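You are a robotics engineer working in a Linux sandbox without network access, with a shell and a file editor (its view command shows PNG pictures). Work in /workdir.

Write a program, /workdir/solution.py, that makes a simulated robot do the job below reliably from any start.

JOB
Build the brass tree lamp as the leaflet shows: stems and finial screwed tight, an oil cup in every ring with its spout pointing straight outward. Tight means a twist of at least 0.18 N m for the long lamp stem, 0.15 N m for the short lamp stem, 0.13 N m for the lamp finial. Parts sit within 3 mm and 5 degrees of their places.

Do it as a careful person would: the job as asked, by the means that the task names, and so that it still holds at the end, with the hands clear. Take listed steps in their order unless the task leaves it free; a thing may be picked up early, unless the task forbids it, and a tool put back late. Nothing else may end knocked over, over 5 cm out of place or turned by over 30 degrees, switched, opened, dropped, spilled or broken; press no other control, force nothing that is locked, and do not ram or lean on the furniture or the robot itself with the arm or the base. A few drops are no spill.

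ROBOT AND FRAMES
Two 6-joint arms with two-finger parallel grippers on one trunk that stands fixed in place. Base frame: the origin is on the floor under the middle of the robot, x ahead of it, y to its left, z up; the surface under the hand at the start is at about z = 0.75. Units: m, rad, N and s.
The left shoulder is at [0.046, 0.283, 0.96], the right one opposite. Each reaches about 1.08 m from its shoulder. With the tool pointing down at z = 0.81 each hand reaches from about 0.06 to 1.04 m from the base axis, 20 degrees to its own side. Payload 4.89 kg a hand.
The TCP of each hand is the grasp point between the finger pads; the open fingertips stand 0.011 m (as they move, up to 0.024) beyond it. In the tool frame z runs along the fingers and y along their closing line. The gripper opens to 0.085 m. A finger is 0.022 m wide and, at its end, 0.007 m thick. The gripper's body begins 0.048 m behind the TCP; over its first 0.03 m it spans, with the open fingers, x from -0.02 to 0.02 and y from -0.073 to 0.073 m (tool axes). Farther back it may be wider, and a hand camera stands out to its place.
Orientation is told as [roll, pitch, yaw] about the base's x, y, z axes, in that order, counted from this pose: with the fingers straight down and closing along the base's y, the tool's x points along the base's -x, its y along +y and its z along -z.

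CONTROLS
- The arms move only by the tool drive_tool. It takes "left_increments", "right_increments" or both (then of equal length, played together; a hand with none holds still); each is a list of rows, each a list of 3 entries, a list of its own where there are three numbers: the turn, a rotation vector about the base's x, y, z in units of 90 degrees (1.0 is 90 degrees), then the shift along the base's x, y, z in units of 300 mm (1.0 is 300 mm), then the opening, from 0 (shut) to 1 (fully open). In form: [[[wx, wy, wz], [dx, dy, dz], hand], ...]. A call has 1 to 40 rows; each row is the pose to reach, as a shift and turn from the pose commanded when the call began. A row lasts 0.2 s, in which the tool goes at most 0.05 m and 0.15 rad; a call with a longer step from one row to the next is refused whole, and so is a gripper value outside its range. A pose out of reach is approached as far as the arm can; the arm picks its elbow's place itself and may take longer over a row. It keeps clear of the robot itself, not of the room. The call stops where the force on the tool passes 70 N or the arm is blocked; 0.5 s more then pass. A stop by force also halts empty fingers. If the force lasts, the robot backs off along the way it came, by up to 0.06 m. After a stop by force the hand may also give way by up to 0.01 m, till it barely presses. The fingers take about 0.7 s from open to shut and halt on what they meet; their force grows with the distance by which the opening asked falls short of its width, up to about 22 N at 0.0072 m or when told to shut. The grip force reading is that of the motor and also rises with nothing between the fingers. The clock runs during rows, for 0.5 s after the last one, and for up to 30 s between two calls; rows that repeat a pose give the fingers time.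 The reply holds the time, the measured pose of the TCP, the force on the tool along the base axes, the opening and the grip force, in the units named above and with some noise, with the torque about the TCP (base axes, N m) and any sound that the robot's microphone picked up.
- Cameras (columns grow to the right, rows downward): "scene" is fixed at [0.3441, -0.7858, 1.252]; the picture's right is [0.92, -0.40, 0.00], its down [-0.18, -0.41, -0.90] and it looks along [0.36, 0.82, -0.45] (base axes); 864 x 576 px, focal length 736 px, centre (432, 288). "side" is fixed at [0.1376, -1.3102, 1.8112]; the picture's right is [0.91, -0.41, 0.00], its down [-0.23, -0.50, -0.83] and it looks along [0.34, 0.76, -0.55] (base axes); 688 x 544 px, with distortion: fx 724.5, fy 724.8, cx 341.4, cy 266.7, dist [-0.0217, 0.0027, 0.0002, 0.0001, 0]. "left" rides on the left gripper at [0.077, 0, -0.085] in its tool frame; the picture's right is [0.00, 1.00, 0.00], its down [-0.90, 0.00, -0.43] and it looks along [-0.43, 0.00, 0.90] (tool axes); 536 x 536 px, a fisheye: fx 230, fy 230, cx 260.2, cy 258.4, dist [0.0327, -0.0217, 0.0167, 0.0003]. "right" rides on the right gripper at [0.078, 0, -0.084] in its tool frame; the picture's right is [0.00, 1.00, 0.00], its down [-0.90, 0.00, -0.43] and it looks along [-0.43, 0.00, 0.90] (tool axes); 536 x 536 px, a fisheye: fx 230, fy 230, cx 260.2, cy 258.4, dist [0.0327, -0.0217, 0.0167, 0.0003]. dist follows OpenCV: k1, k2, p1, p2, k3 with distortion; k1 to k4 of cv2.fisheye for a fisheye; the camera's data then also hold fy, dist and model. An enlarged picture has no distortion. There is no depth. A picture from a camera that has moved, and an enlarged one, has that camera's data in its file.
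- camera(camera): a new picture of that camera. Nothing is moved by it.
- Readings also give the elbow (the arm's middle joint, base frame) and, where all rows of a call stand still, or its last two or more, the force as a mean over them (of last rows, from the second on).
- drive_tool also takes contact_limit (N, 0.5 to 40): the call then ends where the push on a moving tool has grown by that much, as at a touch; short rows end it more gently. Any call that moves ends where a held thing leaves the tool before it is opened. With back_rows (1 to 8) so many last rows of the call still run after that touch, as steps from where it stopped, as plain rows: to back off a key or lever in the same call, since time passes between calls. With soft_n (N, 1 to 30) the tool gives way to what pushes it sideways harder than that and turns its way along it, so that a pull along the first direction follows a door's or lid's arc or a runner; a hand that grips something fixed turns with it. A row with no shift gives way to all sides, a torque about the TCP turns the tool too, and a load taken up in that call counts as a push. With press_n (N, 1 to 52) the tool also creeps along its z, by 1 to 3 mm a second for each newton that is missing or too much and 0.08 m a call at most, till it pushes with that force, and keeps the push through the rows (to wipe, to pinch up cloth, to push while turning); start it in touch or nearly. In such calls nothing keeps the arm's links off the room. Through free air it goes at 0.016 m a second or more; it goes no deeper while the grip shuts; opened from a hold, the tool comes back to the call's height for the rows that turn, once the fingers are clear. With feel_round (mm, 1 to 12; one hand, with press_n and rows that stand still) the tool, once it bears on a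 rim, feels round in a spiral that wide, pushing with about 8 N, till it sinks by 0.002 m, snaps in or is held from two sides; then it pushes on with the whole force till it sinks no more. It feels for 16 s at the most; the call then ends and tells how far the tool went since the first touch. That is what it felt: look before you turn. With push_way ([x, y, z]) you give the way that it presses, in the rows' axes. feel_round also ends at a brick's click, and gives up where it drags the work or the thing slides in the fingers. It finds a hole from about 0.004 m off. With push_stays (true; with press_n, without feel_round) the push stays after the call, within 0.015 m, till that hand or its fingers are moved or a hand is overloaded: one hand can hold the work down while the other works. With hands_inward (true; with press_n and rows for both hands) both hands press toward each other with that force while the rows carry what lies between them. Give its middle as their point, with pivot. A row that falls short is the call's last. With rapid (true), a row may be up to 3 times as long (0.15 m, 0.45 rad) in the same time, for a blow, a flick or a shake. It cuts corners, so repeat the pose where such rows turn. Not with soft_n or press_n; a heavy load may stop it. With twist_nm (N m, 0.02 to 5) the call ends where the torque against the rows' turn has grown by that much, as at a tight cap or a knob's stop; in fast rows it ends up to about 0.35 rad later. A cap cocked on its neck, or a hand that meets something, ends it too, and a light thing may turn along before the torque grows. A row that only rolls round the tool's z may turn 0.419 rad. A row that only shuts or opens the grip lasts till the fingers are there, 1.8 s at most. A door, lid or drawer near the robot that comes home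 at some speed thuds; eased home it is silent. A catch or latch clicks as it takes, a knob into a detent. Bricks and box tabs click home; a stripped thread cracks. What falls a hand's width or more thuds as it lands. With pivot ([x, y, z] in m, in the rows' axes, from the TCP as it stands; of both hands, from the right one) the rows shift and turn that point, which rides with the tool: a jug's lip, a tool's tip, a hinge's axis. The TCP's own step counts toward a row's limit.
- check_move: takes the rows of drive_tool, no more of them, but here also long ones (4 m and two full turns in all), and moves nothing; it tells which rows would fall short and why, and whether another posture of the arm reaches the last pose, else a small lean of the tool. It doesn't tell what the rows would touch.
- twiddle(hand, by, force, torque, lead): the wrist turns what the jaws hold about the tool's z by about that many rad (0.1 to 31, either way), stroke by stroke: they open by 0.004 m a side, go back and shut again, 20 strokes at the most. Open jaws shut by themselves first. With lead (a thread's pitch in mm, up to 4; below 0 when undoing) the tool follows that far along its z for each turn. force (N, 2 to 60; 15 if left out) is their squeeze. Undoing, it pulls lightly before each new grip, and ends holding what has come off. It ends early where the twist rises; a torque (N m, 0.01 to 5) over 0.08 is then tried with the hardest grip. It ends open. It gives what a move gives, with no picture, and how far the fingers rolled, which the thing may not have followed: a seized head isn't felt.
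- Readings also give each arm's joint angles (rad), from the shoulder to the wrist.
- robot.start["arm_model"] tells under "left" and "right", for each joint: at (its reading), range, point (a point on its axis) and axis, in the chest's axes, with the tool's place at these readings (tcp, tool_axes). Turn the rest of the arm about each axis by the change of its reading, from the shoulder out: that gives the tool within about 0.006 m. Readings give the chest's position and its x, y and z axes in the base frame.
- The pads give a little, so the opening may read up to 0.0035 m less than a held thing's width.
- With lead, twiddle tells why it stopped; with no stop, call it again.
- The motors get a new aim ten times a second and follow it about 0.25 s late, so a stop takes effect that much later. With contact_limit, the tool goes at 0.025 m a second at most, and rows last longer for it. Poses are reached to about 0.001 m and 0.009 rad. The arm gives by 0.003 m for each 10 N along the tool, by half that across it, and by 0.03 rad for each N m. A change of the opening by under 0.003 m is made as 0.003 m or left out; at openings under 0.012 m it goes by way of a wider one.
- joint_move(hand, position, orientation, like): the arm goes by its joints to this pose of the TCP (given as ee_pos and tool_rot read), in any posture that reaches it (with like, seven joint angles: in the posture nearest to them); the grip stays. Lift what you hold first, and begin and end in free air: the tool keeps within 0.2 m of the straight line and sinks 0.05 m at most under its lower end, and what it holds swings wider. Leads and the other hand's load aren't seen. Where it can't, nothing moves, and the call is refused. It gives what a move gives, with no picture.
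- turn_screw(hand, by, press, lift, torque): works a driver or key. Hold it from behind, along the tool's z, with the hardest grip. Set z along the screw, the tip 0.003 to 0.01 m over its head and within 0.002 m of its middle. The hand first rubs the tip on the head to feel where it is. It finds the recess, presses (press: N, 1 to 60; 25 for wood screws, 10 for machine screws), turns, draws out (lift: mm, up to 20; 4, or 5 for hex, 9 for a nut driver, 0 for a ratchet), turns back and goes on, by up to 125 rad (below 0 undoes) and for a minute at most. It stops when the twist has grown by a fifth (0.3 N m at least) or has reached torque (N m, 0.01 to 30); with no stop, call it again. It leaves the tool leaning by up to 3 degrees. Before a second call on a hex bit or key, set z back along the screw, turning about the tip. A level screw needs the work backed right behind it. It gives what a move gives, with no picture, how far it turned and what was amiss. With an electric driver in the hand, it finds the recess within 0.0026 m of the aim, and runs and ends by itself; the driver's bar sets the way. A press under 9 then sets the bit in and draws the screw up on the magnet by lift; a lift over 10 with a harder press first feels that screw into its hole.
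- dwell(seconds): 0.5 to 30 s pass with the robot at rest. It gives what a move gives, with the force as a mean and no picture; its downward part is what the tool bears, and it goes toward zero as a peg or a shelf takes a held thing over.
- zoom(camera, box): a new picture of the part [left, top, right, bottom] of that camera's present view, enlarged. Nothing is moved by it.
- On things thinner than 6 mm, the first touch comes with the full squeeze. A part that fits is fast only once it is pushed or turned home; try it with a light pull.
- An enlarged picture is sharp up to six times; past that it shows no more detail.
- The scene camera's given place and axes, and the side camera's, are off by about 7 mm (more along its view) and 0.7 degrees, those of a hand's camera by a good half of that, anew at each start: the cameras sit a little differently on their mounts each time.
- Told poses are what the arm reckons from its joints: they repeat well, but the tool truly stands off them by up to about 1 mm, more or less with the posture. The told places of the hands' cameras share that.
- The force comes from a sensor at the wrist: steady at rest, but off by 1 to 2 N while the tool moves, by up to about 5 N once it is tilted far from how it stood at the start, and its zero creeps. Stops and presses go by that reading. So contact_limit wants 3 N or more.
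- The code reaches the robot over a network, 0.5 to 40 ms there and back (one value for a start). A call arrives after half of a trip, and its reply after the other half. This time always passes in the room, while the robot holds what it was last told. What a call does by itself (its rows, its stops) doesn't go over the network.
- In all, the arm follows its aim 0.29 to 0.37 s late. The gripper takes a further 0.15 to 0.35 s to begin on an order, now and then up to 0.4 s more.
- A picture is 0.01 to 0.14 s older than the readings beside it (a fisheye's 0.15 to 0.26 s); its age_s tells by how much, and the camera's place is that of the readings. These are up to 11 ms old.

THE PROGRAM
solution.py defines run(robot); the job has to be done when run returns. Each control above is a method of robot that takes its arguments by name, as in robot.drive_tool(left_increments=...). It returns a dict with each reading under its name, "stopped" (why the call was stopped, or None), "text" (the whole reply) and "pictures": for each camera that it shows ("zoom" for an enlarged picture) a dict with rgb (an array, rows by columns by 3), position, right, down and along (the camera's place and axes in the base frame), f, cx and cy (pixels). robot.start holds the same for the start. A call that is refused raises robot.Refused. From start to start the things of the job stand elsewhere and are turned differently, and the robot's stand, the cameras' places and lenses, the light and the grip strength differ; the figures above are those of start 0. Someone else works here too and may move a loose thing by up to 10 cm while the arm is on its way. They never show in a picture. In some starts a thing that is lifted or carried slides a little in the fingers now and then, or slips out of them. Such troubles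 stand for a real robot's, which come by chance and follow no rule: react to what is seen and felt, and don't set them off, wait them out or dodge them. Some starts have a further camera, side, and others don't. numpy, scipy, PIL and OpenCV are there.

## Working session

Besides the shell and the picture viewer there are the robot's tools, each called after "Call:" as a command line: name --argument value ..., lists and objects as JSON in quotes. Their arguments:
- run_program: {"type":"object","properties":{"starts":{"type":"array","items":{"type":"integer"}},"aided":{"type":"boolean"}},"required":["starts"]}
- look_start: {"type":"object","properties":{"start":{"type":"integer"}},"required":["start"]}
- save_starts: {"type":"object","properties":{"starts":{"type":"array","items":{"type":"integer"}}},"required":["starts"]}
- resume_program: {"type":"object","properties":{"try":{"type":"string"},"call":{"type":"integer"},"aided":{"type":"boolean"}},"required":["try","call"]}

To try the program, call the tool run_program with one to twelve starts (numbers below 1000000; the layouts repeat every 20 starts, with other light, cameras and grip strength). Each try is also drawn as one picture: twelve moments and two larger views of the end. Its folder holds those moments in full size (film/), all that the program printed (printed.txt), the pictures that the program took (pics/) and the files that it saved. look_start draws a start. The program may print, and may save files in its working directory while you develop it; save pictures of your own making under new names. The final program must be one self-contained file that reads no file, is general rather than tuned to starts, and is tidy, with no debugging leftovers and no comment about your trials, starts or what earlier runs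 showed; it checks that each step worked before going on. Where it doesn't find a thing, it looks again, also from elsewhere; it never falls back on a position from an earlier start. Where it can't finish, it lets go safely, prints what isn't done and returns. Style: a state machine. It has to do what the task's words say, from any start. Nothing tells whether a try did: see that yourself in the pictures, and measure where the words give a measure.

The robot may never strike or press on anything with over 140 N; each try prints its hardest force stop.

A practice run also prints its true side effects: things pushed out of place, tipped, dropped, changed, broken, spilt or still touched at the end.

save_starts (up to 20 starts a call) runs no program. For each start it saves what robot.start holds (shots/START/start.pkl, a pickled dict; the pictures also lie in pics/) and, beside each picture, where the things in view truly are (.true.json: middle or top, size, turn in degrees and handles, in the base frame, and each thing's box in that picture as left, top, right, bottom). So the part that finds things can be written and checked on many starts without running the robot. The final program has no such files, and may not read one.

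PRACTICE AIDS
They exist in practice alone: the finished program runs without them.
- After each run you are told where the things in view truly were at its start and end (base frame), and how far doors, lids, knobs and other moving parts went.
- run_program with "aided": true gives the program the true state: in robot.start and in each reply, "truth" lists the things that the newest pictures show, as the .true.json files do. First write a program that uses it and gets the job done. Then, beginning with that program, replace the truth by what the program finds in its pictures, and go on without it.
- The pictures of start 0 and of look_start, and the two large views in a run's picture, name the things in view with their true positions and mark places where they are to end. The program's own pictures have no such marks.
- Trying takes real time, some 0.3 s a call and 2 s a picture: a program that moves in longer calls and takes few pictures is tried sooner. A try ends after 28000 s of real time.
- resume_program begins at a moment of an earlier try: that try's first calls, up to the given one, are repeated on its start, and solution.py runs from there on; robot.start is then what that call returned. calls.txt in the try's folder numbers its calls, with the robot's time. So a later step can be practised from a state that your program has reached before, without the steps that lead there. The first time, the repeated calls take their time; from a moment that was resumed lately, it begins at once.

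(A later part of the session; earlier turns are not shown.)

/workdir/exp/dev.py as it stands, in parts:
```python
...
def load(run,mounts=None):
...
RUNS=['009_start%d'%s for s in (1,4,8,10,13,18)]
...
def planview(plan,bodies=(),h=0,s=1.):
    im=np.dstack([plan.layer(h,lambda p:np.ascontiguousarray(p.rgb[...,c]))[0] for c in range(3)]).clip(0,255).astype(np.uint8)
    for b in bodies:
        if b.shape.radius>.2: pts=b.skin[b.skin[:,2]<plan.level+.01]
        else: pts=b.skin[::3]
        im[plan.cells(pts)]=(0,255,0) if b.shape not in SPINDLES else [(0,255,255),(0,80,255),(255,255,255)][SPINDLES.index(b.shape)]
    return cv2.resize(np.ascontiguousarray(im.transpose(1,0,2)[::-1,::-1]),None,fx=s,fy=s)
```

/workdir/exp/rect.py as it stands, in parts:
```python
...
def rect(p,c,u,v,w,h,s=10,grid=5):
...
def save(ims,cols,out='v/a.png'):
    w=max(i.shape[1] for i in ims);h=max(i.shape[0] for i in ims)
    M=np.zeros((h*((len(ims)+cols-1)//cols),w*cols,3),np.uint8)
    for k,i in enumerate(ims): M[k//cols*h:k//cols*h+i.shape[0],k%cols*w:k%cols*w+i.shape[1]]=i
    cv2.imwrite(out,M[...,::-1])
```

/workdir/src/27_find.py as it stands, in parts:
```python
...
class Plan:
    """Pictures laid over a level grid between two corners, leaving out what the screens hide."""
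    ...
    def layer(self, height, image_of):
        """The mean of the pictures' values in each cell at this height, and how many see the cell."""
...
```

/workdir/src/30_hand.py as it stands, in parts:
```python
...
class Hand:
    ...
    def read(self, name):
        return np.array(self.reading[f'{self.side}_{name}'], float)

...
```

```bash
cd /workdir && cat src/20_fit.py src/25_calibrate.py
```

```text
# ---------------------------------------------------------------- pictures and fitting

class Picture:
    """An undistorted picture, with the pose of the tool that took it."""

    def __init__(self, data, tool, mount, white, blockers=()):
        self.tool, self.camera, self.blockers = tool, tool @ mount, list(blockers)
        self.f, self.centre = data['f'], np.array([data['cx'], data['cy']]) - 0.5
        self.rgb = cv2.GaussianBlur((data['rgb'] * (255 / white)).astype(np.float32), (0, 0), 0.9)
        self.size = np.array(self.rgb.shape[1::-1])
        red, green, blue = cv2.split(self.rgb)
        channels = cv2.merge([(red + green + blue) / 3, green - blue, 0.6 * (red - green)])
        gain = 160 / (60 + cv2.GaussianBlur(self.rgb.mean(2), (0, 0), 3))[..., None]
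        self.slopes = [cv2.Sobel(channels, cv2.CV_32F, dx, 1 - dx) / 8 * gain for dx in (1, 0)]
        self.nearness_maps, self.silhouettes = {}, {}
        yellow, pale = (green - blue) / (red + 10), green / (red + 10)
        self.brass = np.maximum((yellow - 0.1) / 0.25, (green - 205) / 35).clip(0, 1)
        self.mat = ((yellow < 0.11) & (pale < 0.88) & (red > 50)).astype(np.float32)
        self.paper = ((yellow < 0.2) & (pale > 0.86) & (green > 130)).astype(np.float32)

    def project(self, points, camera=None):
        camera = camera or self.camera
        local = (points - camera.p) @ camera.R
        return self.centre + self.f * local[..., :2] / np.maximum(local[..., 2:], 1e-4)

    def holds(self, pixels, margin=3):
        return ((pixels > margin) & (pixels < self.size - 1 - margin)).all(-1)

    def pixels_per_metre(self, point):
        return self.f / max((point - self.camera.p) @ self.camera.axis, 0.02)

    def front_faces(self, body):
        """The body's triangles that face the camera: pixels and inverse depths, corner by corner."""
        world = body.pose(body.shape.vertices)
        depth = ((world - self.camera.p) @ self.camera.axis)[body.shape.triangles.T]
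        corners = self.project(world)[body.shape.triangles.T]
        front = (cross2(corners[1] - corners[0], corners[2] - corners[0]) < -1e-3) & (depth.min(0) > 0.01)
        return corners[:, front], 1 / depth[:, front]

    def silhouette(self, bodies):
        """A mask of the pixels that these bodies cover."""
        mask = np.zeros(self.brass.shape, np.uint8)
        for body in bodies:
            if body not in self.silhouettes:
                self.silhouettes[body] = fill(np.zeros_like(mask), self.front_faces(body)[0].transpose(1, 0, 2)) > 0
            mask[self.silhouettes[body]] = 1
        return mask

    def hidden(self, points, bodies):
        """Which points lie behind one of the bodies or the hand's own fingers."""
        pixels, depth = self.project(points), (points - self.camera.p) @ self.camera.axis
        rays, result = unit(points - self.camera.p), np.zeros(len(points), bool)
        for body in list(bodies) + self.blockers:
            sight = body.middle - self.camera.p
            near = np.flatnonzero(~result & (sight @ sight - (rays @ sight) ** 2 < body.shape.radius ** 2))
            if not len(near):
                continue
            corners, nearness = self.front_faces(body)
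            (left, top), (right, bottom) = corners.min(0).T, corners.max(0).T
            u, v = pixels[near, :1], pixels[near, 1:]
            i, j = np.nonzero((u > left) & (u < right) & (v > top) & (v < bottom))
            spokes = corners[:, j] - pixels[near[i]]
            share = cross2(spokes[[1, 2, 0]], spokes[[2, 0, 1]])
            share /= share.sum(0)
            covers = (share.min(0) > -1e-6) & ((share * nearness[:, j]).sum(0) > 1 / (depth[near[i]] - 0.5 * MM))
            result[near[i[covers]]] = True
        return result

    def visible_edges(self, body, others=(), most=900):
        """Indices of the body's edge points that this picture should show."""
        index = body.shape.edges_facing(body.pose.inv()(self.camera.p))
        index = index[self.holds(self.project(body.pose(body.shape.points[index])))]
        if len(index) > most:
            index = index[np.linspace(0, len(index) - 1, most).astype(int)]
        return index[~self.hidden(body.pose(body.shape.points[index]), [body, *others])]

    def edge_pixels(self, body, index):
        """Pixels of these edge points, and the edges' normals in the picture."""
        points, tangents = body.shape.points[index], body.shape.tangents[index]
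        pixels = self.project(body.pose(points))
        run = unit(self.project(body.pose(points + 0.1 * MM * tangents)) - pixels)
        return pixels, np.column_stack([run[:, 1], -run[:, 0]])

    def find_edges(self, pixels, normals, reach):
        """For each pixel the step along its normal to the likeliest edge, and that edge's weight."""
        steps = np.arange(-math.ceil(reach) - 1, math.ceil(reach) + 2)
        grid = (pixels[:, None] + steps[:, None] * normals[:, None]).astype(np.float32)
        gx, gy = (cv2.remap(s, grid, None, cv2.INTER_LINEAR) for s in self.slopes)
        nx, ny = normals[:, 0, None, None], normals[:, 1, None, None]
        across = np.linalg.norm(gx * nx + gy * ny, axis=2)
        aslant = np.linalg.norm(gx * ny - gy * nx, axis=2)[:, 1:-1]
        before, here, after = across[:, :-2], across[:, 1:-1], across[:, 2:]
        peak = (here >= before) & (here > after) & (here > 3) & (aslant < 0.55 * here)
        weight = peak * here / (here + 8)
        best = np.argmax(weight / (1 + (2 * steps[1:-1] / reach) ** 2), 1)
        row = np.arange(len(pixels))
        a, b, c = before[row, best], here[row, best], after[row, best]
        fraction = np.clip(0.5 * (a - c) / np.minimum(a - 2 * b + c, -1e-6), -0.5, 0.5)
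        return steps[1:-1][best] + fraction, weight[row, best]

    def nearness(self, width):
        """For each of twelve edge directions, a map of how near each pixel is to such an edge."""
        width = max(1, round(width))
        if width not in self.nearness_maps:
            gx, gy = self.slopes
            xx, xy, yy = (gx * gx).sum(2), (gx * gy).sum(2), (gy * gy).sum(2)
            direction, strength = 0.5 * np.arctan2(2 * xy, xx - yy), np.sqrt(np.hypot(2 * xy, xx - yy))
            v, u = np.indices(strength.shape, np.float32)
            du, dv = np.cos(direction), np.sin(direction)
            crest = strength > 4.5
            for side in (-1, 1):
                crest &= strength >= cv2.remap(strength, u + side * du, v + side * dv, cv2.INTER_LINEAR)
            maps = []
            for k in range(12):
                blank = ~(crest & (np.abs(wrap(direction - k * math.pi / 12, math.pi)) < 17 * DEG))
                distance = cv2.distanceTransform(blank.astype(np.uint8), cv2.DIST_L2, 3)
                maps.append(1 / (1 + (np.minimum(distance, 1e3) / width) ** 2))
            self.nearness_maps[width] = np.pad(np.array(maps), ((0, 0), (1, 1), (1, 1)))
        return self.nearness_maps[width]


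def fill(image, triangles):
    """Sets the pixels of these triangles to one."""
    for corners in np.ascontiguousarray(np.round(np.clip(triangles, -1e4, 1e4) * 8), np.int32):
        cv2.fillConvexPoly(image, corners, 1, shift=3)
    return image


def white_level(rgb):
    return cv2.blur(rgb, (3, 3)).max((0, 1)).astype(float)


def cross2(a, b):
    return a[..., 0] * b[..., 1] - a[..., 1] * b[..., 0]


def slide(pictures, body, shifts, width, others=()):
    """How well the body's edges match the pictures after each of these shifts, from 0 to 1."""
    total, count = np.zeros(len(shifts)), 0
    for picture in pictures:
        index = picture.visible_edges(body, others, most=350)
        normals = picture.edge_pixels(body, index)[1]
        direction = np.round(np.arctan2(normals[:, 1], normals[:, 0]) * 12 / math.pi).astype(int) % 12
        pixels = picture.project(body.pose(body.shape.points[index]) + shifts[:, None])
        u, v = np.moveaxis(np.clip(np.round(pixels).astype(int) + 1, 0, picture.size + 1), -1, 0)
        total += picture.nearness(width * picture.pixels_per_metre(body.middle))[direction, v, u].sum(1)
        count += len(index)
    return total / max(count, 30)


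def lattice(directions, reach, step):
    ticks = np.arange(-round(reach / step), round(reach / step) + 1) * step
    return np.stack(np.meshgrid(*[ticks] * len(directions)), -1).reshape(-1, len(directions)) @ np.array(directions)


def search(pictures, body, poses, shifts, width, others=()):
    """The body at the best of these poses and shifts."""
    scores = np.array([slide(pictures, body.at(pose), shifts, width, others) for pose in poses])
    i, j = np.unravel_index(np.argmax(scores), scores.shape)
    return body.at(poses[i].shifted(shifts[j]))


def adjust(pictures, arrange, spread, reaches, others=()):
    """Robust least squares of edge distances.

    arrange(x) gives the bodies and the camera's mount (None to keep it) for the parameters x,
    which start at zero and are expected within spread. reaches are the search widths in metres.
    """
    spread = np.asarray(spread, float)
    x = np.zeros(len(spread))
    for reach in reaches:
        bodies, mount = arrange(x)
        matches = []
        for picture in pictures:
            picture.camera = picture.tool @ mount if mount else picture.camera
            for k, body in enumerate(bodies):
                index = picture.visible_edges(body, bodies[:k] + bodies[k + 1:] + list(others))
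                if len(index) > 5:
                    pixels, normals = picture.edge_pixels(body, index)
                    width = max(2.0, reach * picture.pixels_per_metre(body.middle))
                    step, weight = picture.find_edges(pixels, normals, width)
                    matches.append((picture, k, index, normals, (pixels * normals).sum(1) + step, weight, width))
        if not matches:
            break

        def misses(x):
            bodies, mount = arrange(x)
            return np.concatenate([
                (picture.project(bodies[k].pose(bodies[k].shape.points[index]), mount and picture.tool @ mount)
                 * normals).sum(1) - goal for picture, k, index, normals, goal, _, _ in matches])

        weight = np.concatenate([m[5] for m in matches])
        scale = np.concatenate([np.full(len(m[5]), m[6] / 3) for m in matches])
        miss = misses(x)
        slope = np.column_stack([(misses(x + d) - miss) / 0.01 for d in np.diag(0.01 * spread)])
        step = np.zeros(len(x))
        for _ in range(6):
            trust = weight / (1 + ((miss + slope @ step) / scale) ** 2) ** 2 / (4 * scale) ** 2
            step = -np.linalg.solve(slope.T * trust @ slope + np.eye(len(x)), slope.T * trust @ miss + x / spread)
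        x = x + step * spread
    return x


def agreement(pictures, body, others=()):
    """The share of the body's visible edge points that lie on an edge in the pictures."""
    hits = []
    for picture in pictures:
        index = picture.visible_edges(body, others)
        if len(index):
            step, weight = picture.find_edges(*picture.edge_pixels(body, index), 3.0)
            limit = max(1.2, 0.25 * MM * picture.pixels_per_metre(body.middle))
            hits += list((weight > 0) & (np.abs(step) < limit))
    return sum(hits) / max(len(hits), 40)


def likeness(pictures, body, others=()):
    """The correlation of the body's silhouette with what is brass in and just around it."""
    model, seen = [], []
    for picture in pictures:
        inside = picture.silhouette([body])
        near = cv2.distanceTransform(1 - inside, cv2.DIST_L2, 3) < 6 * MM * picture.pixels_per_metre(body.middle)
        near &= picture.silhouette([*others, *picture.blockers]) == 0
        model, seen = np.r_[model, inside[near]], np.r_[seen, picture.brass[near]]
    return np.corrcoef(model, seen)[0, 1] if len(model) > 100 and model.std() * seen.std() > 0 else 0.0


def merit(pictures, body, others=()):
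    return (agreement(pictures, body, others) + likeness(pictures, body, others)) / 2


REACHES = np.array([2, 1.5, 1, 0.7, 0.5, 0.4]) * MM


def refine(pictures, body, spread, others=(), reaches=REACHES, about=None, axes=np.eye(3)):
    """The body at its best pose nearby. spread: three shifts and three turns along these axes."""
    about = body.middle if about is None else about
    spread = np.array(spread, float)
    free = np.flatnonzero(spread)

    def arrange(x):
        change = np.zeros(6)
        change[free] = x
        return [body.at(body.pose.turned(axes @ change[3:], about).shifted(axes @ change[:3]))], None

    return arrange(adjust(pictures, arrange, spread[free], reaches, others))[0][0]


def calibrate(pictures, foot):
    """Finds the camera's true mount, and the foot, from pictures of the foot taken from all round."""
    marks = np.array([(0, 0, 5 * MM), (0, 0, FOOT.shoulder)])
    seen = []
    for picture in pictures:
        sight = unit(foot.middle - picture.camera.p)
        depths = [foot.pose.shifted(step) for step in lattice([sight], 30 * MM, 5 * MM)]
        body = search([picture], foot, depths, lattice(picture.camera.R.T[:2], 27 * MM, 1.5 * MM), 1.2 * MM)
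        body = refine([picture], body, [0.01, 0.01, 0.01, 0, 0, 0])
        if agreement([picture], body) > 0.5:
            seen.append((picture, picture.project(body.pose(marks))))
    if len(seen) < 4:
        raise Trouble('the foot was not seen well enough to calibrate the camera')
    spread = np.array([6 * MM] * 3 + [0.01] * 3 + [0.02] * 3)

    def arrange(x):
        return [foot.at(foot.pose.shifted(x[6:]))], TOLD_MOUNT @ Pose(rot(x[3:6]), x[:3])

    def misses(x):
        (body,), mount = arrange(x)
        return np.concatenate([x / spread] + [(p.project(body.pose(marks), p.tool @ mount) - pixels).ravel()
                                              for p, pixels in seen])

    rough = least_squares(misses, np.zeros(9), x_scale=spread, loss='soft_l1').x
    pictures = [picture for picture, _ in seen]
    (foot,), mount = arrange(rough + adjust(pictures, lambda x: arrange(rough + x), spread, REACHES))
    for picture in pictures:
        picture.camera = picture.tool @ mount
    if agreement(pictures, foot) < 0.4:
        raise Trouble('the pictures of the foot do not agree')
    return mount, foot
```

```bash
cd /workdir && cat src/27_find.py
```

```text
# ---------------------------------------------------------------- finding things on the table

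CELL = 2 * MM
BELIEVABLE = 0.58


def disc(radius):
    return cv2.getStructuringElement(cv2.MORPH_ELLIPSE, (2 * round(radius / CELL) + 1,) * 2)


@functools.cache
def templates(shape, rest):
    """For each turn of a resting shape: its pose, and a filter that answers to its outline from above."""
    count = max(1, math.ceil(rest.period * shape.radius / (7 * MM)))
    half = math.ceil((np.linalg.norm(rest.pose(shape.vertices)[:, :2], axis=1).max() + 10 * MM) / CELL)
    result = []
    for k in range(count):
        pose = upright(np.zeros(3), k * rest.period / count) @ rest.pose
        corners = (pose(shape.vertices)[:, :2] / CELL + half + 0.5) * 4 - 0.5
        fine = fill(np.zeros((8 * half + 4,) * 2, np.float32), corners[shape.triangles])
        inside = cv2.resize(fine, None, fx=0.25, fy=0.25, interpolation=cv2.INTER_AREA)
        around = cv2.dilate(inside, disc(8 * MM)) - inside
        result.append((pose, inside / inside.sum() - around / around.sum()))
    return result


class Plan:
    """Pictures laid over a level grid between two corners, leaving out what the screens hide."""

    def __init__(self, pictures, low, high, level, screens=()):
        self.pictures, self.screens, self.low, self.level = pictures, list(screens), np.array(low[:2]), level
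        x, y = np.meshgrid(*[np.arange(a, b, CELL) for a, b in zip(low[:2], high[:2])])
        self.points = np.dstack([x, y, np.full(x.shape, level)])
        self.brass, self.taken, self.open = {}, np.zeros(x.shape, np.uint8), []
        for picture in pictures:
            covered = picture.silhouette(self.screens + picture.blockers)
            self.open.append(1 - cv2.dilate(covered, np.ones((5, 5))).astype(np.float32))

    def layer(self, height, image_of):
        """The mean of the pictures' values in each cell at this height, and how many see the cell."""
        total, seen = np.zeros((2, *self.points.shape[:2]), np.float32)
        for picture, visible in zip(self.pictures, self.open):
            pixels = picture.project(self.points + height * Z).clip(-9, 9999).astype(np.float32)
            total += cv2.remap(image_of(picture) * visible, pixels, None, cv2.INTER_LINEAR)
            seen += cv2.remap(visible, pixels, None, cv2.INTER_LINEAR)
        return total / np.maximum(seen, 0.5), seen

    def cells(self, points):
        """Rows and columns of the cells under these points."""
        cell = np.round((points[..., :2] - self.low) / CELL).astype(int)
        return cell[..., 1].clip(0, self.points.shape[0] - 1), cell[..., 0].clip(0, self.points.shape[1] - 1)

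    def candidates(self, shape, rest, most):
        """The likeliest places of a shape resting this way."""
        if rest.height not in self.brass:
            self.brass[rest.height] = self.layer(rest.height, lambda picture: picture.brass)[0]
        brass = self.brass[rest.height] * (1 - self.taken)
        turns = templates(shape, rest)
        answers = np.array([cv2.filter2D(brass, -1, kernel, borderType=cv2.BORDER_CONSTANT) for _, kernel in turns])
        best = answers.max(0)
        rows, columns = np.nonzero((best > 0.33) & (best == cv2.dilate(best, disc(14 * MM))))
        for k in np.argsort(-best[rows, columns])[:most]:
            pose = turns[np.argmax(answers[:, rows[k], columns[k]])][0]
            yield Body(shape, pose.shifted(self.points[rows[k], columns[k]]))

    def views_of(self, body):
        """The pictures that show the body best."""
        def worth(k):
            picture = self.pictures[k]
            pixels = picture.project(body.skin[::20])[None].clip(-9, 9999).astype(np.float32)
            shown = cv2.remap(self.open[k], pixels, None, cv2.INTER_LINEAR).mean()
            return shown ** 3 * picture.pixels_per_metre(body.middle) * (shown > 0.4)
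        return [self.pictures[k] for k in sorted(range(len(self.pictures)), key=worth)[::-1][:3] if worth(k)]

    def find(self, wanted):
        """Bodies for as many of the wanted shapes as the pictures bear out. Large ones are sought first."""
        found = []
        for group in (TIERS, [CUP], SPINDLES):
            trials = []
            for shape in (s for s in group if wanted[s] > 0):
                for rest in shape.rests:
                    for body in self.candidates(shape, rest, wanted[shape] + len(group)):
                        views, others = self.views_of(body), self.screens + found
                        body = fit_resting(views, body, others)
                        trials.append((merit(views, body, others), body))
            for worth, body in sorted(trials, key=lambda trial: -trial[0]):
                if worth > BELIEVABLE and sum(b.shape is body.shape for b in found) < wanted[body.shape]:
                    if self.taken[self.cells(body.skin)].mean() < 0.25:
                        self.taken[self.cells(body.skin)] = 1
                        self.taken = cv2.morphologyEx(self.taken, cv2.MORPH_CLOSE, disc(CELL))
                        found.append(body)
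        return found


def fit_resting(pictures, body, others, reach=3 * MM):
    """The body at its best pose on its support, within about this reach of where it is."""
    turns = [0] if body.shape not in TIERS and body.pose.tilt < 20 * DEG else np.arange(-2, 3)
    poses = [body.pose.turned(Z * k * reach / 2 / body.shape.radius, body.pose.p) for k in turns]
    body = search(pictures, body, poses, lattice([X, Y], reach, 1 * MM), 1 * MM, others)
    if body.shape is CUP:
        body = find_spout(pictures, refine(pictures, body, [3 * MM, 3 * MM, 0, 0, 0, 0], others, REACHES[1:4]), others)
    return refine(pictures, body, [3 * MM, 3 * MM, 0, 0, 0, 0.1], others, about=body.pose.p)


def find_spout(pictures, cup, others):
    poses = [cup.pose.turned(cup.pose.axis * turn) for turn in np.arange(0, 360, 6) * DEG]
    return search(pictures, cup, poses, np.zeros((1, 3)), 0.7 * MM, others)


def find_specks(plan, mat):
    """Points of the pegs and whatever else is on the mat but isn't among the plan's screens."""
    busy, seen = plan.layer(4 * MM, lambda p: np.sqrt(sum((slope ** 2).sum(2) for slope in p.slopes)))
    inside = cv2.fillConvexPoly(np.zeros(busy.shape, np.uint8), np.column_stack(plan.cells(mat)[::-1]), 1)
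    for body in plan.screens:
        inside[plan.cells(body.skin)] = 0
    return plan.points[(busy > 7) & (seen > 0.9) & (cv2.erode(inside, disc(10 * MM)) > 0)] + 6 * MM * Z


def find_mat(plan):
    """The outline of the mat, as corner points."""
    mat = cv2.morphologyEx((plan.layer(0, lambda p: p.mat)[0] > 0.6).astype(np.uint8), cv2.MORPH_OPEN, disc(10 * MM))
    outlines = cv2.findContours(mat, cv2.RETR_EXTERNAL, cv2.CHAIN_APPROX_SIMPLE)[0]
    if not outlines:
        raise Trouble('the mat was not seen')
    return cv2.convexHull(max(outlines, key=cv2.contourArea))[:, 0] * CELL + plan.low


def find_leaflet(plan):
    """The leaflet: where its lower part is paper and the strip around that isn't."""
    width, up = LEAFLET_SIZE[0] * MM / 2, unit(np.insert(LEAFLET_TOP, 1, 0))
    rim = [(side, height) for side in (-1, 1) for height in (0.01, 0.03, 0.06, 0.09)]
    inside, outside = (np.array([Y * y + up * gap for y in np.linspace(-0.9, 0.9, 9) * width] +
                                [Y * side * (width - gap) + up * height for side, height in rim])
                       for gap in (0.014, -0.014))
    places, best = plan.points[::4, ::4].reshape(-1, 3), (0.3, None)
    papers = [cv2.blur(picture.paper, (9, 9)) for picture in plan.pictures]
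    for yaw in np.arange(-45, 46, 3) * DEG:
        points = places[:, None] + np.concatenate([inside, outside]) @ rot(Z * yaw).T
        total, seen = 0, 0
        for picture, paper in zip(plan.pictures, papers):
            pixels = picture.project(points).clip(-9, 9999).astype(np.float32)
            total, seen = total + cv2.remap(paper, pixels, None, cv2.INTER_LINEAR), seen + picture.holds(pixels, 0)
        paper_in, paper_out = np.split(total / np.maximum(seen, 1), 2, axis=1)
        scores = (paper_in * (1 - paper_out)).mean(1)
        if scores.max() > best[0]:
            best = scores.max(), upright(places[np.argmax(scores)], yaw)
    if best[1] is None:
        raise Trouble('the leaflet was not seen')
    return fit_leaflet(plan.pictures, best[1])


def fit_leaflet(pictures, pose):
    reaches = np.array([10, 8, 6, 4, 3, 2]) * MM
    board = refine(pictures, Body(LEAFLET, pose), [0.01, 0.01, 0, 0, 0, 0.05], reaches=reaches, about=pose.p)
    return Body(LEAFLET_WITH_STAND, board.pose)
```

```bash
cd /workdir && cat src/30_hand.py src/40_bench.py
```

```text
# ---------------------------------------------------------------- arms and hands

DOWN = np.diag([-1.0, 1.0, -1.0])
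FULL_OPENING = 85.3 * MM
TOLD_MOUNT = Pose(np.array([[0, 1, 0], [-0.90286, 0, -0.42993], [-0.42993, 0, 0.90286]]).T, (0.0769, 0, -0.0843))


def fingertip(opening):
    """How far the pads reach beyond the TCP."""
    return np.interp(opening / MM, [0, 30, 41, 51, 70, 85], [19, 18.7, 17.6, 16, 11.5, 6]) * MM


def gripper_boxes(opening):
    """The gripper as boxes in the tool frame: (box, low or high corner, axis)."""
    half, tip = opening / 2 / MM, fingertip(opening) / MM
    side = [[(-11, half, tip - 12), (11, half + 7, tip)],
            [(-11, half, tip - 38), (11, half + 11.5, tip - 9)],
            [(-19, half, tip - 56), (19, min(half + 38, 73), tip - 38)],
            [(-20, 0, -100), (20, 73, tip - 56)]]
    side[-1][1] = (20, 73, min(tip - 56, -48))
    other = [[(x0, -y1, z0), (x1, -y0, z1)] for (x0, y0, z0), (x1, y1, z1) in side]
    rest = [[(-38, -38, -200), (38, 38, -88)], [(30, -15, -122), (98, 15, -76)], [(-55, -22, -122), (-30, 22, -78)]]
    return np.array(side + other + rest, float) * MM


def box_loft(low, high):
    (x0, y0, z0), (x1, y1, z1) = low / MM, high / MM
    return prism([(x0, y0), (x1, y0), (x1, y1), (x0, y1)], z0, z1)


def box_corners(boxes):
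    return np.stack([boxes[:, [i, j, k], [0, 1, 2]] for i in (0, 1) for j in (0, 1) for k in (0, 1)], 1).reshape(-1, 3)


def box_distance(points, boxes):
    if not len(points):
        return 1.0
    outside = np.maximum(boxes[:, None, 0] - points, points - boxes[:, None, 1])
    return math.sqrt((np.maximum(outside, 0) ** 2).sum(2).min())


def segment_distance(points, a, b):
    share = np.clip((points - a) @ (b - a) / ((b - a) @ (b - a)), 0, 1)
    return np.linalg.norm(points - a - share[:, None] * (b - a), axis=1).min(initial=1.0)


class Arm:
    """Elbow-up kinematics of one arm, measured from the robot's own description of it."""

    def __init__(self, start, side):
        model = start['arm_model'][side]
        points = np.array(model['point']) + start['chest position']
        across = np.array(model['axis'][1])
        flat = points - np.outer(points @ across, across)
        self.base = points[0]
        self.upper_arm, self.forearm = np.linalg.norm(flat[3] - flat[1]), np.linalg.norm(flat[4] - flat[3])
        self.offset, self.wrist = (points[6] - points[0]) @ across, np.linalg.norm(flat[6, :2] - flat[4, :2])
        self.tool = np.linalg.norm(points[5] - start['chest position'] - model['tcp'] + self.wrist * unit(
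            np.cross(across, Z)))
        self.roll_limit = model['range'][6][1] - 0.06

    def wrist_frame(self, p, axis):
        """The wrist's place, the direction across the arm's plane, and the axis of the last joint but one."""
        wrist = p - self.tool * axis
        out = (wrist - self.base)[:2]
        forward = bearing(out) - math.asin(np.clip(self.offset / np.linalg.norm(out), -1, 1))
        across = heading(forward + math.pi / 2)
        return wrist, across, unit(np.cross(axis, across))

    def roll(self, pose):
        """The angle of the last joint."""
        ahead = self.wrist_frame(pose.p, pose.axis)[2]
        return math.atan2(np.cross(ahead, pose.R[:, 0]) @ pose.axis, -ahead @ pose.R[:, 0])

    def posed(self, p, axis, roll):
        x = rot(-axis * roll) @ -self.wrist_frame(p, axis)[2]
        return Pose(np.column_stack([x, np.cross(axis, x), axis]), p)

    def slack(self, pose):
        """How much farther the arm could stretch; negative where the pose can't be had."""
        wrist, across, ahead = self.wrist_frame(pose.p, pose.axis)
        span = np.linalg.norm(wrist - self.wrist * ahead - self.offset * across - self.base)
        if abs(self.roll(pose)) > self.roll_limit or abs(pose.axis @ across) > 0.9 or span < 0.3:
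            return -1.0
        return self.upper_arm + self.forearm - 0.006 - span

    def links(self, pose):
        """The wrist and forearm as capsules: two ends and a radius each."""
        wrist, across, ahead = self.wrist_frame(pose.p, pose.axis)
        knuckle = wrist - self.wrist * ahead
        line = knuckle - self.offset * across - self.base
        span = min(np.linalg.norm(line), self.upper_arm + self.forearm)
        bend = math.acos(min(1.0, (self.upper_arm ** 2 + span ** 2 - self.forearm ** 2) / (2 * self.upper_arm * span)))
        elbow = self.base + self.upper_arm * (rot(-across * bend) @ unit(line))
        return [(wrist + 0.09 * pose.axis, wrist - 0.03 * pose.axis, 0.046), (wrist, knuckle - 0.03 * ahead, 0.046),
                (knuckle, self.base + line, 0.048), (self.base + line, elbow, 0.05)]

    def between(self, a, b, step, turn):
        """Poses from a (left out) to b, the last joint turning the way that its range allows."""
        roll_a, roll_b = self.roll(a), self.roll(b)
        lean = rotvec(swing(a.axis, b.axis))
        spin = abs(roll_b - roll_a) + np.linalg.norm(lean) + abs(wrap(bearing(b.p - self.base) - bearing(a.p - self.base)))
        count = int(max(np.linalg.norm(b.p - a.p) / step, spin / turn)) + 1
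        return [self.posed(a.p + s * (b.p - a.p), rot(s * lean) @ a.axis, roll_a + s * (roll_b - roll_a))
                for s in np.arange(1, count + 1) / count]


class Hand:
    """One arm with its gripper and camera. Poses are in the frame in which the cameras place things."""

    def __init__(self, robot, side):
        self.robot, self.side, self.arm = robot, side, Arm(robot.start, side)
        self.reading, self.lens = robot.start, robot.start['pictures'][side]
        self.white = white_level(self.lens['rgb'])
        self.mount, self.offset, self.bias = TOLD_MOUNT, np.zeros(3), np.zeros(3)
        self.asked = FULL_OPENING
        self.load = None
        self.tool_of(self.lens)

    def read(self, name):
        return np.array(self.reading[f'{self.side}_{name}'], float)

    @property
    def pose(self):
        R = Rotation.from_euler('xyz', self.read('tool_rot')).as_matrix() @ DOWN
        return Pose(R, self.read('ee_pos') + self.bias + self.offset)

    @property
    def opening(self):
        return float(self.read('opening'))

    @property
    def held(self):
        """The load where it is now; load itself is told in the tool's frame."""
        return self.load.at(self.pose @ self.load.pose)

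    @property
    def gripping(self):
        return self.asked == 0 and self.opening > 4 * MM

    def tool_of(self, data):
        axes = Rotation.from_matrix(np.column_stack([data['right'], data['down'], data['along']])).as_matrix()
        tool = Pose(axes, data['position']) @ TOLD_MOUNT.inv()
        self.bias = tool.p - self.read('ee_pos')
        return tool.shifted(self.offset)

    def call(self, control, **arguments):
        try:
            self.reading = getattr(self.robot, control)(**arguments)
        except self.robot.Refused as refusal:
            raise Trouble(f'{control} was refused: {refusal}')
        return self.reading['stopped']

    def follow(self, poses, **options):
        """Drives through the poses, one a row. Returns why it ended early, or None."""
        poses, grip = list(poses), self.asked / FULL_OPENING
        while poses:
            here, rows = self.pose, []
            while poses and len(rows) < 40 and np.linalg.norm(turn := rotvec(poses[0].R @ here.R.T)) < 2.9:
                last = poses.pop(0)
                rows.append([(turn / (math.pi / 2)).tolist(), ((last.p - here.p) / 0.3).tolist(), grip])
            if stopped := self.call('drive_tool', **{f'{self.side}_increments': rows}, **options):
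                return stopped
            if np.linalg.norm(self.pose.p - last.p) > 6 * MM and 'press_n' not in options:
                return 'the arm fell short'
        return None

    def rows_through(self, goals, step, turn=0.13):
        """Rows along straight legs to the goals, easing in at the start and out at the end."""
        poses = [self.pose]
        for goal in goals:
            poses += self.arm.between(poses[-1], goal, step / 4, turn / 4)
        ramp = [1, 2, 3] if len(poses) > 12 else [1] * min(2, (len(poses) - 1) // 2)
        first, last = np.cumsum(ramp, dtype=int), len(poses) - 1 - np.cumsum([0] + ramp)[::-1]
        start = first[-1] if ramp else 0
        middle = np.linspace(start, last[0], math.ceil((last[0] - start) / 4) + 1).round().astype(int)
        return [poses[i] for i in sorted({*first, *middle, *last} - {0})]

    def move(self, *goals, step=0.04, **options):
        if stopped := self.follow(self.rows_through(goals, step) + [goals[-1]] * 3, **options):
            raise Trouble(f'the {self.side} hand was stopped: {stopped}')

    def settle(self, goal, **options):
        """Goes to a goal nearby and takes out what is left of the error."""
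        for _ in range(3):
            self.move(goal, step=0.015, **options)
            if np.linalg.norm(self.pose.p - goal.p) < 0.25 * MM:
                break

    def feel_to(self, goal, step, limit=4.0):
        """Goes straight to the goal unless it touches something first. Returns whether it did."""
        return bool(self.follow(self.arm.between(self.pose, goal, step, 0.03) + [goal], contact_limit=limit))

    def set_opening(self, opening):
        self.asked = min(opening, FULL_OPENING)
        self.follow([self.pose] * 4)

    def wait(self, seconds=0.5):
        self.call('dwell', seconds=seconds)

    def picture(self, centre, radius):
        """An enlarged picture of a ball of this radius round the centre."""
        sight = (self.pose @ self.mount).inv()(centre)
        aim = np.arctan2(sight[:2], sight[2]).clip(-0.8, 0.8)
        spread = np.arcsin(np.clip(radius / np.hypot(sight[:2], sight[2]), 0.05, 0.9))
        left, top, right, bottom = np.tan(np.clip([aim - spread, aim + spread], -0.92, 0.92)).ravel()
        corners = np.array([(left, top), (right, top), (right, bottom), (left, bottom)])
        angle = np.arctan(np.linalg.norm(corners, axis=1, keepdims=True))
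        bent = angle * np.polyval([*self.lens['dist'][::-1], 1], angle ** 2)
        u, v = np.sort(self.lens['f'] * bent * unit(corners) + (self.lens['cx'], self.lens['cy']), axis=0).T
        box = np.array([u[1], v[1], u[2], v[2]]).clip(0, self.lens['rgb'].shape[0] - 1)
        data = self.robot.zoom(camera=self.side, box=box.round().astype(int).tolist())['pictures']['zoom']
        tool, self.white = self.tool_of(data), np.maximum(self.white, white_level(data['rgb']))
        fingers = Shape([box_loft(*box) for box in gripper_boxes(self.opening)[:8]], spacing=1.0)
        return Picture(data, tool, self.mount, self.white, [Body(fingers, tool)])

    def eye_on(self, point, distance, side, slant, lean=0.0):
        """The tool pose that puts the camera on this side of the point, slanted so far from overhead."""
        R = rot(Z * (side + math.pi)) @ rot(-Y * lean) @ DOWN
        eye = point + distance * (math.sin(slant) * heading(side) + math.cos(slant) * Z)
        return Pose(R, eye - R @ self.mount.p)



# ---------------------------------------------------------------- the table, the lamp, and room to move

Step = collections.namedtuple('Step', 'shape level ring')
FOOT_STEP = Step(FOOT, -1, 0)
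STEPS = [step for level, tier in enumerate(TIERS) for step in (
    Step(tier, level, 0), Step(SPINDLES[level], level, 0), *(Step(CUP, level, k) for k in range(tier.arms)))]
TRAVEL_GAP = 15 * MM


def describe(step):
    return f'oil cup {step.ring + 1} of the {TIERS[step.level].name}' if step.shape is CUP else step.shape.name


class Lamp(dict):
    """The parts that are on the lamp, by their steps."""

    @property
    def foot(self):
        return self[FOOT_STEP]

    def tier(self, level):
        return self[Step(TIERS[level], level, 0)]

    def shoulder(self, level):
        """The point of the axis on which the tier of this level rests."""
        return self.foot.pose.p + Z * (FOOT.shoulder + sum(HUB_HEIGHT + s.shoulder for s in SPINDLES[:level]))

    def stud_top(self, level):
        below = [FOOT, *SPINDLES][level]
        return self.shoulder(level) + Z * (below.height - below.shoulder)

    def place(self, step):
        """Where the part of this step belongs."""
        if step.shape is CUP:
            return self.tier(step.level).pose @ TIERS[step.level].seat(step.ring)
        if step.shape in SPINDLES:
            return upright(self.shoulder(step.level) + Z * HUB_HEIGHT)
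        return upright(self.shoulder(step.level), step.shape.turn + (self.tier(0).pose.yaw if step.level else 0))

    def places(self, step):
        """The poses that do for this step, as the part looks the same in them."""
        place = self.place(step)
        count = 1 if step.shape is CUP else step.shape.arms if step.shape in TIERS else 12
        return [place.turned(Z * k * 2 * math.pi / count) for k in range(count)]

    def moved(self, shift, turn=0.0, from_level=0):
        """The lamp shifted, and its parts from this level up turned about the axis."""
        axis = self.foot.pose.p
        return Lamp({step: body.at(body.pose.turned(Z * turn * (step.level >= from_level), axis).shifted(shift))
                     for step, body in self.items()})


class Bench:
    """What is known to be on the table. unseen is the height to keep clear while things aren't found yet."""

    def __init__(self, level):
        self.level, self.unseen = level, 0.12
        self.leaflet = self.mat = None
        self.lamp, self.loose = Lamp(), []
        self.specks, self.bare = (), np.zeros((0, 3))

    def fixtures(self):
        return [self.leaflet, *self.lamp.values()] if self.leaflet else []

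    def others(self, body=None):
        return [b for b in self.fixtures() + self.loose if b is not body]

    def cloud(self, without=None):
        return point_tree(tuple(self.others(without)) + self.specks)

    def replace(self, old, new=None):
        self.loose = [body for body in self.loose if body is not old] + ([new] if new else [])
        return new

    def missing(self):
        return PARTS - collections.Counter(body.shape for body in self.others())

    def free_spots(self, radius, without):
        """Bare places on the mat with nothing within this radius, as seen from above."""
        return self.bare[cKDTree(self.cloud(without).data[::3, :2]).query(self.bare[:, :2])[0] > radius]


@functools.lru_cache(8)
def point_tree(bodies):
    return cKDTree(np.concatenate([np.zeros((1, 3))] + [body.skin for body in bodies]), balanced_tree=False)


class Room:
    """How near a hand, its arm and its load would come to what is on the table."""

    def __init__(self, bench, arm, opening, load=None, without=None):
        self.arm, self.load, self.floor = arm, load, bench.level + bench.unseen
        self.cloud, self.boxes = bench.cloud(without), gripper_boxes(opening)
        self.coarse, self.corners = self.cloud.data[::15], box_corners(self.boxes)

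    def near(self, pose, boxes):
        low, high = boxes[:, 0].min(0) - 2 * TRAVEL_GAP, boxes[:, 1].max(0) + 2 * TRAVEL_GAP
        around = self.cloud.query_ball_point(pose((low + high) / 2), np.linalg.norm(high - low) / 2)
        local = pose.inv()(self.cloud.data[around])
        return box_distance(local[((local > low) & (local < high)).all(1)], boxes)

    def gap(self, pose):
        """The least distance, told up to twice the travel gap; negative where the arm doesn't reach."""
        if self.arm.slack(pose) < 0:
            return -1.0
        gaps = [2 * TRAVEL_GAP, pose(self.corners)[:, 2].min() - self.floor, self.near(pose, self.boxes)]
        for a, b, radius in self.arm.links(pose):
            gaps.append(min(segment_distance(self.coarse, a, b), a[2] - self.floor, b[2] - self.floor) - radius - 0.01)
        if self.load:
            vertices, place = self.load.shape.vertices, pose @ self.load.pose
            box = np.array([[vertices.min(0), vertices.max(0)]])
            gaps += [place(vertices)[:, 2].min() - self.floor, self.near(place, box)]
        return min(gaps)

    def passes(self, a, b, gap):
        poses = self.arm.between(a, b, 12 * MM, 0.1)
        return all(self.gap(pose) >= gap for pose in poses[2::4] + poses[::4] + poses[1::2])

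    def raised(self, pose, height):
        """The pose lifted to this height, and drawn toward the shoulder if the reach asks for that."""
        roll, p = self.arm.roll(pose), np.array([*pose.p[:2], max(height, pose.p[2])])
        for _ in range(30):
            lifted = self.arm.posed(p, pose.axis, roll)
            if self.arm.slack(lifted) >= min(0.01, self.arm.slack(pose)) - 1e-6:
                break
            p = p + 5 * MM * unit((self.arm.base - p) * [1, 1, 0])
        return lifted

    def route(self, start, goal):
        """The legs of a low, short and clear way to the goal."""
        least = [min(TRAVEL_GAP, self.gap(pose) - 1 * MM) for pose in (start, goal)]
        if least[1] < -2 * MM:
            raise Trouble('there is no room for the hand at its goal')
        options = itertools.product(np.arange(0, 0.42, 0.03), (0, 0.08, 0.16, 0.26))
        for rise, detour in sorted(options, key=lambda option: 2 * option[0] + option[1]):
            height = min(start.p[2], goal.p[2]) + rise
            first, last = self.raised(start, height), self.raised(goal, height)
            across = self.arm.between(first, last, 0.02, 0.1)
            middle = across[len(across) // 2]
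            middle = self.arm.posed(middle.p - X * detour, middle.axis, self.arm.roll(middle))
            stations = [first, middle, last] if detour else [first, last]
            gap = min(least) if np.linalg.norm(first.p - last.p) < 0.03 and min(least) > 2 * MM else TRAVEL_GAP
            if (all(self.passes(a, b, gap) for a, b in itertools.pairwise(stations))
                    and self.passes(start, first, least[0]) and self.passes(last, goal, least[1])):
                return stations + [goal]
        raise Trouble('no clear way was found for the hand')


# ---------------------------------------------------------------- grips

Grip = collections.namedtuple('Grip', 'tool opening')
Grip.__doc__ = "The tool's pose in the part's frame, and the opening with which the fingers come and go."
HOVER = 60 * MM


def grips(body, along_axis=False):
    """Ways to take a body, as costs and grips. along_axis leaves only those from straight above."""
    shape, hold, standing = body.shape, body.shape.hold, body.pose.tilt < 20 * DEG
    if standing:
        turns = np.arange(0, 360, 10) * DEG
        pitches = np.array([0] if along_axis else [0, 15, -15, 30, -30, 45, -45]) * DEG
    else:
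        level = bearing(body.pose.R.T @ np.cross(Z, body.pose.axis)) - math.pi / 2
        turns = level + np.array([0, 10, -10, 20, -20, 180, 190, 170, 200, 160]) * DEG
        pitches = np.arange(-180, 180, 7.5) * DEG
    for turn, pitch in itertools.product(turns, pitches):
        R = rot(Z * turn) @ rot(Y * pitch) @ DOWN
        lean, slope = angle_between(body.pose.R @ R[:, 2], -Z), abs((body.pose.R @ R[:, 1])[2])
        askew = abs(wrap(turn, math.pi)) if shape is CUP else 0
        if lean > 56 * DEG or askew > 41 * DEG:
            continue
        depth = hold.depth if standing else 4 * MM
        tool = Pose(R, Z * hold.height - R[:, 2] * (fingertip(hold.width) - depth))
        cost = 2 * slope + askew + (2 * lean if standing else abs(lean - 40 * DEG))
        for spare in (14 * MM, 7 * MM):
            yield cost + 0.4 * (spare < 10 * MM), Grip(tool, hold.width + spare)


def backed_off(tool, distance=HOVER):
    return tool.shifted(-distance * tool.axis)


def comes_in(room, tool, gap):
    """Whether the hand can go along its axis to this pose, from a place where it can travel."""
    return (room.arm.slack(tool) > 5 * MM and room.gap(tool) >= gap and room.gap(backed_off(tool)) >= 8 * MM
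            and room.passes(backed_off(tool), tool, gap))
```

```bash
cd /workdir && cat exp/dev.py exp/f1.py exp/collect.py && ls exp runs shots | head -100
```

```text
import glob,pickle,sys,time
sys.path.insert(0,'/workdir/exp')
import rect
for _f in sorted(glob.glob('/workdir/src/*.py')):
    exec(compile(open(_f).read(),_f,'exec'))
NOM=Pose(np.array([[0,1,0],[-0.90286,0,-0.42993],[-0.42993,0,0.90286]]).T,[0.0769,0,-0.0843])
def oldpic(e,mount=NOM,ee=False):
    p=e['pic'];C=Rotation.from_matrix(np.stack([p['right'],p['down'],p['along']],1)).as_matrix()
    tool=Pose(C,p['position'])@NOM.inv()
    if ee: tool=Pose(tool.R,e['p'])
    P=Picture(p,tool,mount,np.full(3,255.));P.raw=p['rgb'];return P
def overlay(P,bodies,others=(),s=1,crop=None,txt=''):
    im=cv2.resize(np.clip(getattr(P,'raw',P.rgb),0,255).astype(np.uint8),None,fx=s,fy=s,interpolation=cv2.INTER_CUBIC)
    for k,b in enumerate(bodies):
        idx=P.visible_edges(b,list(bodies[:k])+list(bodies[k+1:])+list(others),most=3000)
        if not len(idx): continue
        px,n=P.edge_pixels(b,idx);st,w=P.find_edges(px,n,3.)
        lim=max(1.2,0.25*MM*P.pixels_per_metre(b.middle))
        for q,a,c in zip(px,st,w):
            cv2.circle(im,tuple(np.round(((q+.5)*s-.5)*16).astype(int)),14,(0,160,0) if c>0 and abs(a)<lim else (0,60,255),-1,cv2.LINE_AA,4)
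    if txt: cv2.putText(im,txt,(4,14),0,.5,(0,255,255),1)
    return im
def aspic(P):
    C=P.camera
    return dict(position=C.p,right=C.R[:,0],down=C.R[:,1],along=C.R[:,2],f=P.f,cx=P.centre[0]+.5,cy=P.centre[1]+.5,rgb=P.raw)
def morph(shape,lofts):
    import copy
    s=copy.copy(shape);V=np.concatenate([l.reshape(-1,3) for l in lofts]);s.vertices=V
    s.points=V[s.ends[:,0]]*(1-s.along[:,None])+V[s.ends[:,1]]*s.along[:,None];return s
np.set_printoptions(precision=3,suppress=True,linewidth=160)
def load(run,mounts=None):
    d=pickle.load(open(f'/workdir/runs/{run}/log.pkl','rb'));out={}
    for side,L in d['log'].items():
        white=np.max([white_level(e[1]['rgb']) for e in L[:1]],0)
        for tag,data,R,p,op in L:
            tool=Pose(R,p)
            P=Picture(data,tool,mounts[side] if mounts else TOLD_MOUNT,white,[Body(Shape([box_loft(*b) for b in gripper_boxes(op)[:8]],spacing=1.0),tool)]);P.raw=data['rgb']
            out.setdefault(side,{}).setdefault(tag,[]).append(P)
    return out,d['truth']
RUNS=['009_start%d'%s for s in (1,4,8,10,13,18)]
def cload(r):
    M=pickle.load(open('/workdir/exp/mounts.pkl','rb'))[r]
    D,T=load(r,{s:Pose(*M[s][:2]) for s in M})
    return D,M
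def aligned(r):
    D,M=cload(r);d=M['right'][2]-M['left'][2]
    for L in D['left'].values():
        for P in L: P.tool=P.tool.shifted(d);P.camera=P.camera.shifted(d)
    return D,M['right'][2]
def planview(plan,bodies=(),h=0,s=1.):
    im=np.dstack([plan.layer(h,lambda p:np.ascontiguousarray(p.rgb[...,c]))[0] for c in range(3)]).clip(0,255).astype(np.uint8)
    for b in bodies:
        if b.shape.radius>.2: pts=b.skin[b.skin[:,2]<plan.level+.01]
        else: pts=b.skin[::3]
        im[plan.cells(pts)]=(0,255,0) if b.shape not in SPINDLES else [(0,255,255),(0,80,255),(255,255,255)][SPINDLES.index(b.shape)]
    return cv2.resize(np.ascontiguousarray(im.transpose(1,0,2)[::-1,::-1]),None,fx=s,fy=s)
exec(open('/workdir/exp/dev.py').read())
ims=[]
for r in RUNS:
    D,T=load(r);t=time.time()
    plan=Plan(D['left']['wide']+D['right']['wide'],(.4,-.65),(1.15,.65),.75)
    lf=find_leaflet(plan)
    D,f=aligned(r);pics=D['left']['survey']+D['right']['survey'];t=time.time()
    lf=fit_leaflet(pics+D['left']['wide']+D['right']['wide'],upright([*lf.pose.p[:2],f[2]],lf.pose.yaw))
    foot=Body(FOOT,upright(f))
    plan=Plan(pics,(.45,-.55),(1.12,.6),f[2],[lf,foot]);mat=find_mat(plan)
    found=plan.find(PARTS-collections.Counter([FOOT]))
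    plan2=Plan(pics,(.45,-.55),(1.12,.6),f[2],[lf,foot]+found)
    sp=find_specks(plan2,mat)
    print(r,len(found),'%.1fs'%(time.time()-t),len(sp),np.array([b.pose.yaw/DEG for b in found if b.shape is CUP]).round())
    busy=plan2.layer(4 * MM, lambda p: np.sqrt(sum((slope ** 2).sum(2) for slope in p.slopes)))[0]
    im=np.dstack([np.clip(busy*20,0,255)]*3).astype(np.uint8);im[plan.cells(sp)]=(255,0,0);cv2.polylines(im,[np.column_stack(plan.cells(mat)[::-1])],True,(0,255,0))
    ims.append(np.ascontiguousarray(im.transpose(1,0,2)[::-1,::-1]))
    pickle.dump(dict(leaflet=(lf.pose.R,lf.pose.p),foot=f,mat=mat,specks=sp,loose=[(b.shape.name,b.pose.R,b.pose.p) for b in found]),open(f'exp/bench_{r.split("start")[1]}.pkl','wb'))
rect.save(ims,3)

import pickle, os
def run(robot):
    hands=[Hand(robot,'left'),Hand(robot,'right')]
    foot=np.array([t['centre'] for t in robot.start['truth'] if t['name']=='lamp foot'][0]);foot[2]=0.759
    log={}
    for h,s in zip(hands,(1,-1)):
        o=hands[s>0]
        o.move(Pose(DOWN,[0.45,-s*0.45,1.08]))
        L=log[h.side]=[]
        def shot(tag,c,r):
            P=h.picture(c,r);L.append((tag,dict(rgb=P.raw,f=P.f,cx=P.centre[0]+.5,cy=P.centre[1]+.5),P.tool.R,P.tool.p,h.opening))
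        h.move(Pose(DOWN,[0.74,s*0.12,1.12]).turned(-Y*.3));shot('wide',np.array([.76,0,.76]),.3)
        home=bearing(h.arm.base-foot)
        for side,d,slant,lean in [(0,.34,.05,0),(-1.9,.25,.35,0),(-0.9,.27,.95,.5),(0,.23,.6,0),(0.9,.27,.95,.5),(1.9,.25,.35,0),(2.7,.22,.15,-.0)]:
            g=h.eye_on(foot+Z*.04,d,home+side,slant,lean)
            if h.arm.slack(g)<0: print('skip',h.side,side,round(h.arm.slack(g),3));continue
            top=max(h.pose.p[2],g.p[2],0.93)
            st=h.move(Pose(h.pose.R,[*h.pose.p[:2],top]),Pose(g.R,[*g.p[:2],top]),g)
            if st: print(st)
            shot('foot',foot+Z*.04,.09)
        h.move(Pose(h.pose.R,[*h.pose.p[:2],1.06]))
        for x,y,side in [(.62,.02,0),(.62,.22,0),(.62,.42,0),(.88,.42,2.2),(.88,.22,2.2),(.88,.02,2.2)]:
            c=np.array([x,s*y,.759]);home=bearing(h.arm.base-c)
            for slant in np.arange(0,.6,.03):
                g=h.eye_on(c,.39,home+s*side,0).shifted(.39*slant*heading(home))
                if h.arm.slack(g)>0.01: break
            st=h.move(g)
            if st: print(st)
            shot('survey',c,.21)
        h.move(Pose(DOWN,[0.6,s*0.3,1.06]))
    pickle.dump(dict(log=log,truth=robot.start['truth']),open('log.pkl','wb'))
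exp:
base0.py
bench_1.pkl
bench_10.pkl
bench_13.pkl
bench_18.pkl
bench_4.pkl
bench_8.pkl
c1.py
c2.py
collect.py
dev.py
f1.py
f2.py
f3.py
l1.py
left5.pkl
log5.pkl
log6.pkl
m1.py
m2.py
m3.py
m4.py
m5.py
m6.py
mounts.pkl
rect.py
right5.pkl

runs:
002_start0
003_start0
004_start1
005_start0
006_start0
007_start0
009_start1
009_start10
009_start13
009_start18
009_start4
009_start8

shots:
0
1
10
11
12
13
14
15
16
17
18
19
2
3
4
5
6
7
8
9
```

View /workdir/start0/pics/000_scene.png

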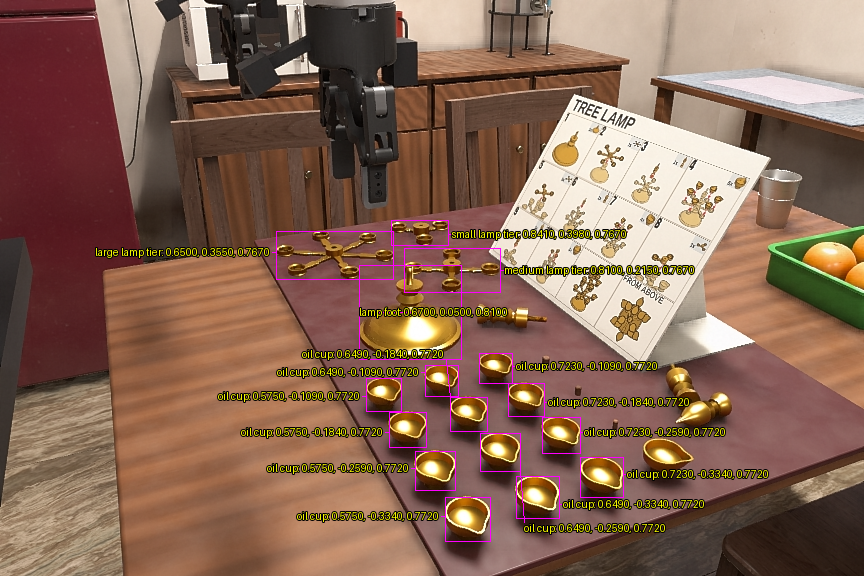

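```bash
cd /workdir && cat exp/rect.py | tail -15 && cat > exp/f4.py <<'E'
exec(open('/workdir/exp/dev.py').read())
ims=[]
for r in RUNS:
    D,T=load(r)
    plan=Plan(D['left']['wide']+D['right']['wide'],(.35,-.75),(1.2,.75),.755)
    v=planview(plan,s=.7)
    m=plan.layer(0,lambda p:p.mat)[0]
    mm=cv2.resize(np.ascontiguousarray(np.dstack([m*255]*3).astype(np.uint8).transpose(1,0,2)[::-1,::-1]),None,fx=.7,fy=.7)
    ims.append(np.vstack([v,mm]))
rect.save(ims,3)
E
python3 exp/f4.py
```

```text
    uv=proj(p,P).astype(np.float32)-.5
    im=cv2.remap(p['rgb'],uv[...,0],uv[...,1],cv2.INTER_CUBIC)
    o=im.copy()
    if grid:
        for k in range(-int(w/2//grid),int(w/2//grid)+1):
            x=int(w*s/2+k*grid*s);cv2.line(o,(x,0),(x,im.shape[0]),(0,255,255),1);cv2.putText(im,str(k*grid),(x+1,10),0,.33,(255,255,255))
        for k in range(-int(h/2//grid),int(h/2//grid)+1):
            y=int(h*s/2-k*grid*s);cv2.line(o,(0,y),(im.shape[1],y),(0,255,255),1);cv2.putText(im,str(k*grid),(1,y-1),0,.33,(255,255,255))
        im=cv2.addWeighted(im,.7,o,.3,0)
    return im
def save(ims,cols,out='v/a.png'):
    w=max(i.shape[1] for i in ims);h=max(i.shape[0] for i in ims)
    M=np.zeros((h*((len(ims)+cols-1)//cols),w*cols,3),np.uint8)
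    for k,i in enumerate(ims): M[k//cols*h:k//cols*h+i.shape[0],k%cols*w:k%cols*w+i.shape[1]]=i
    cv2.imwrite(out,M[...,::-1])
```

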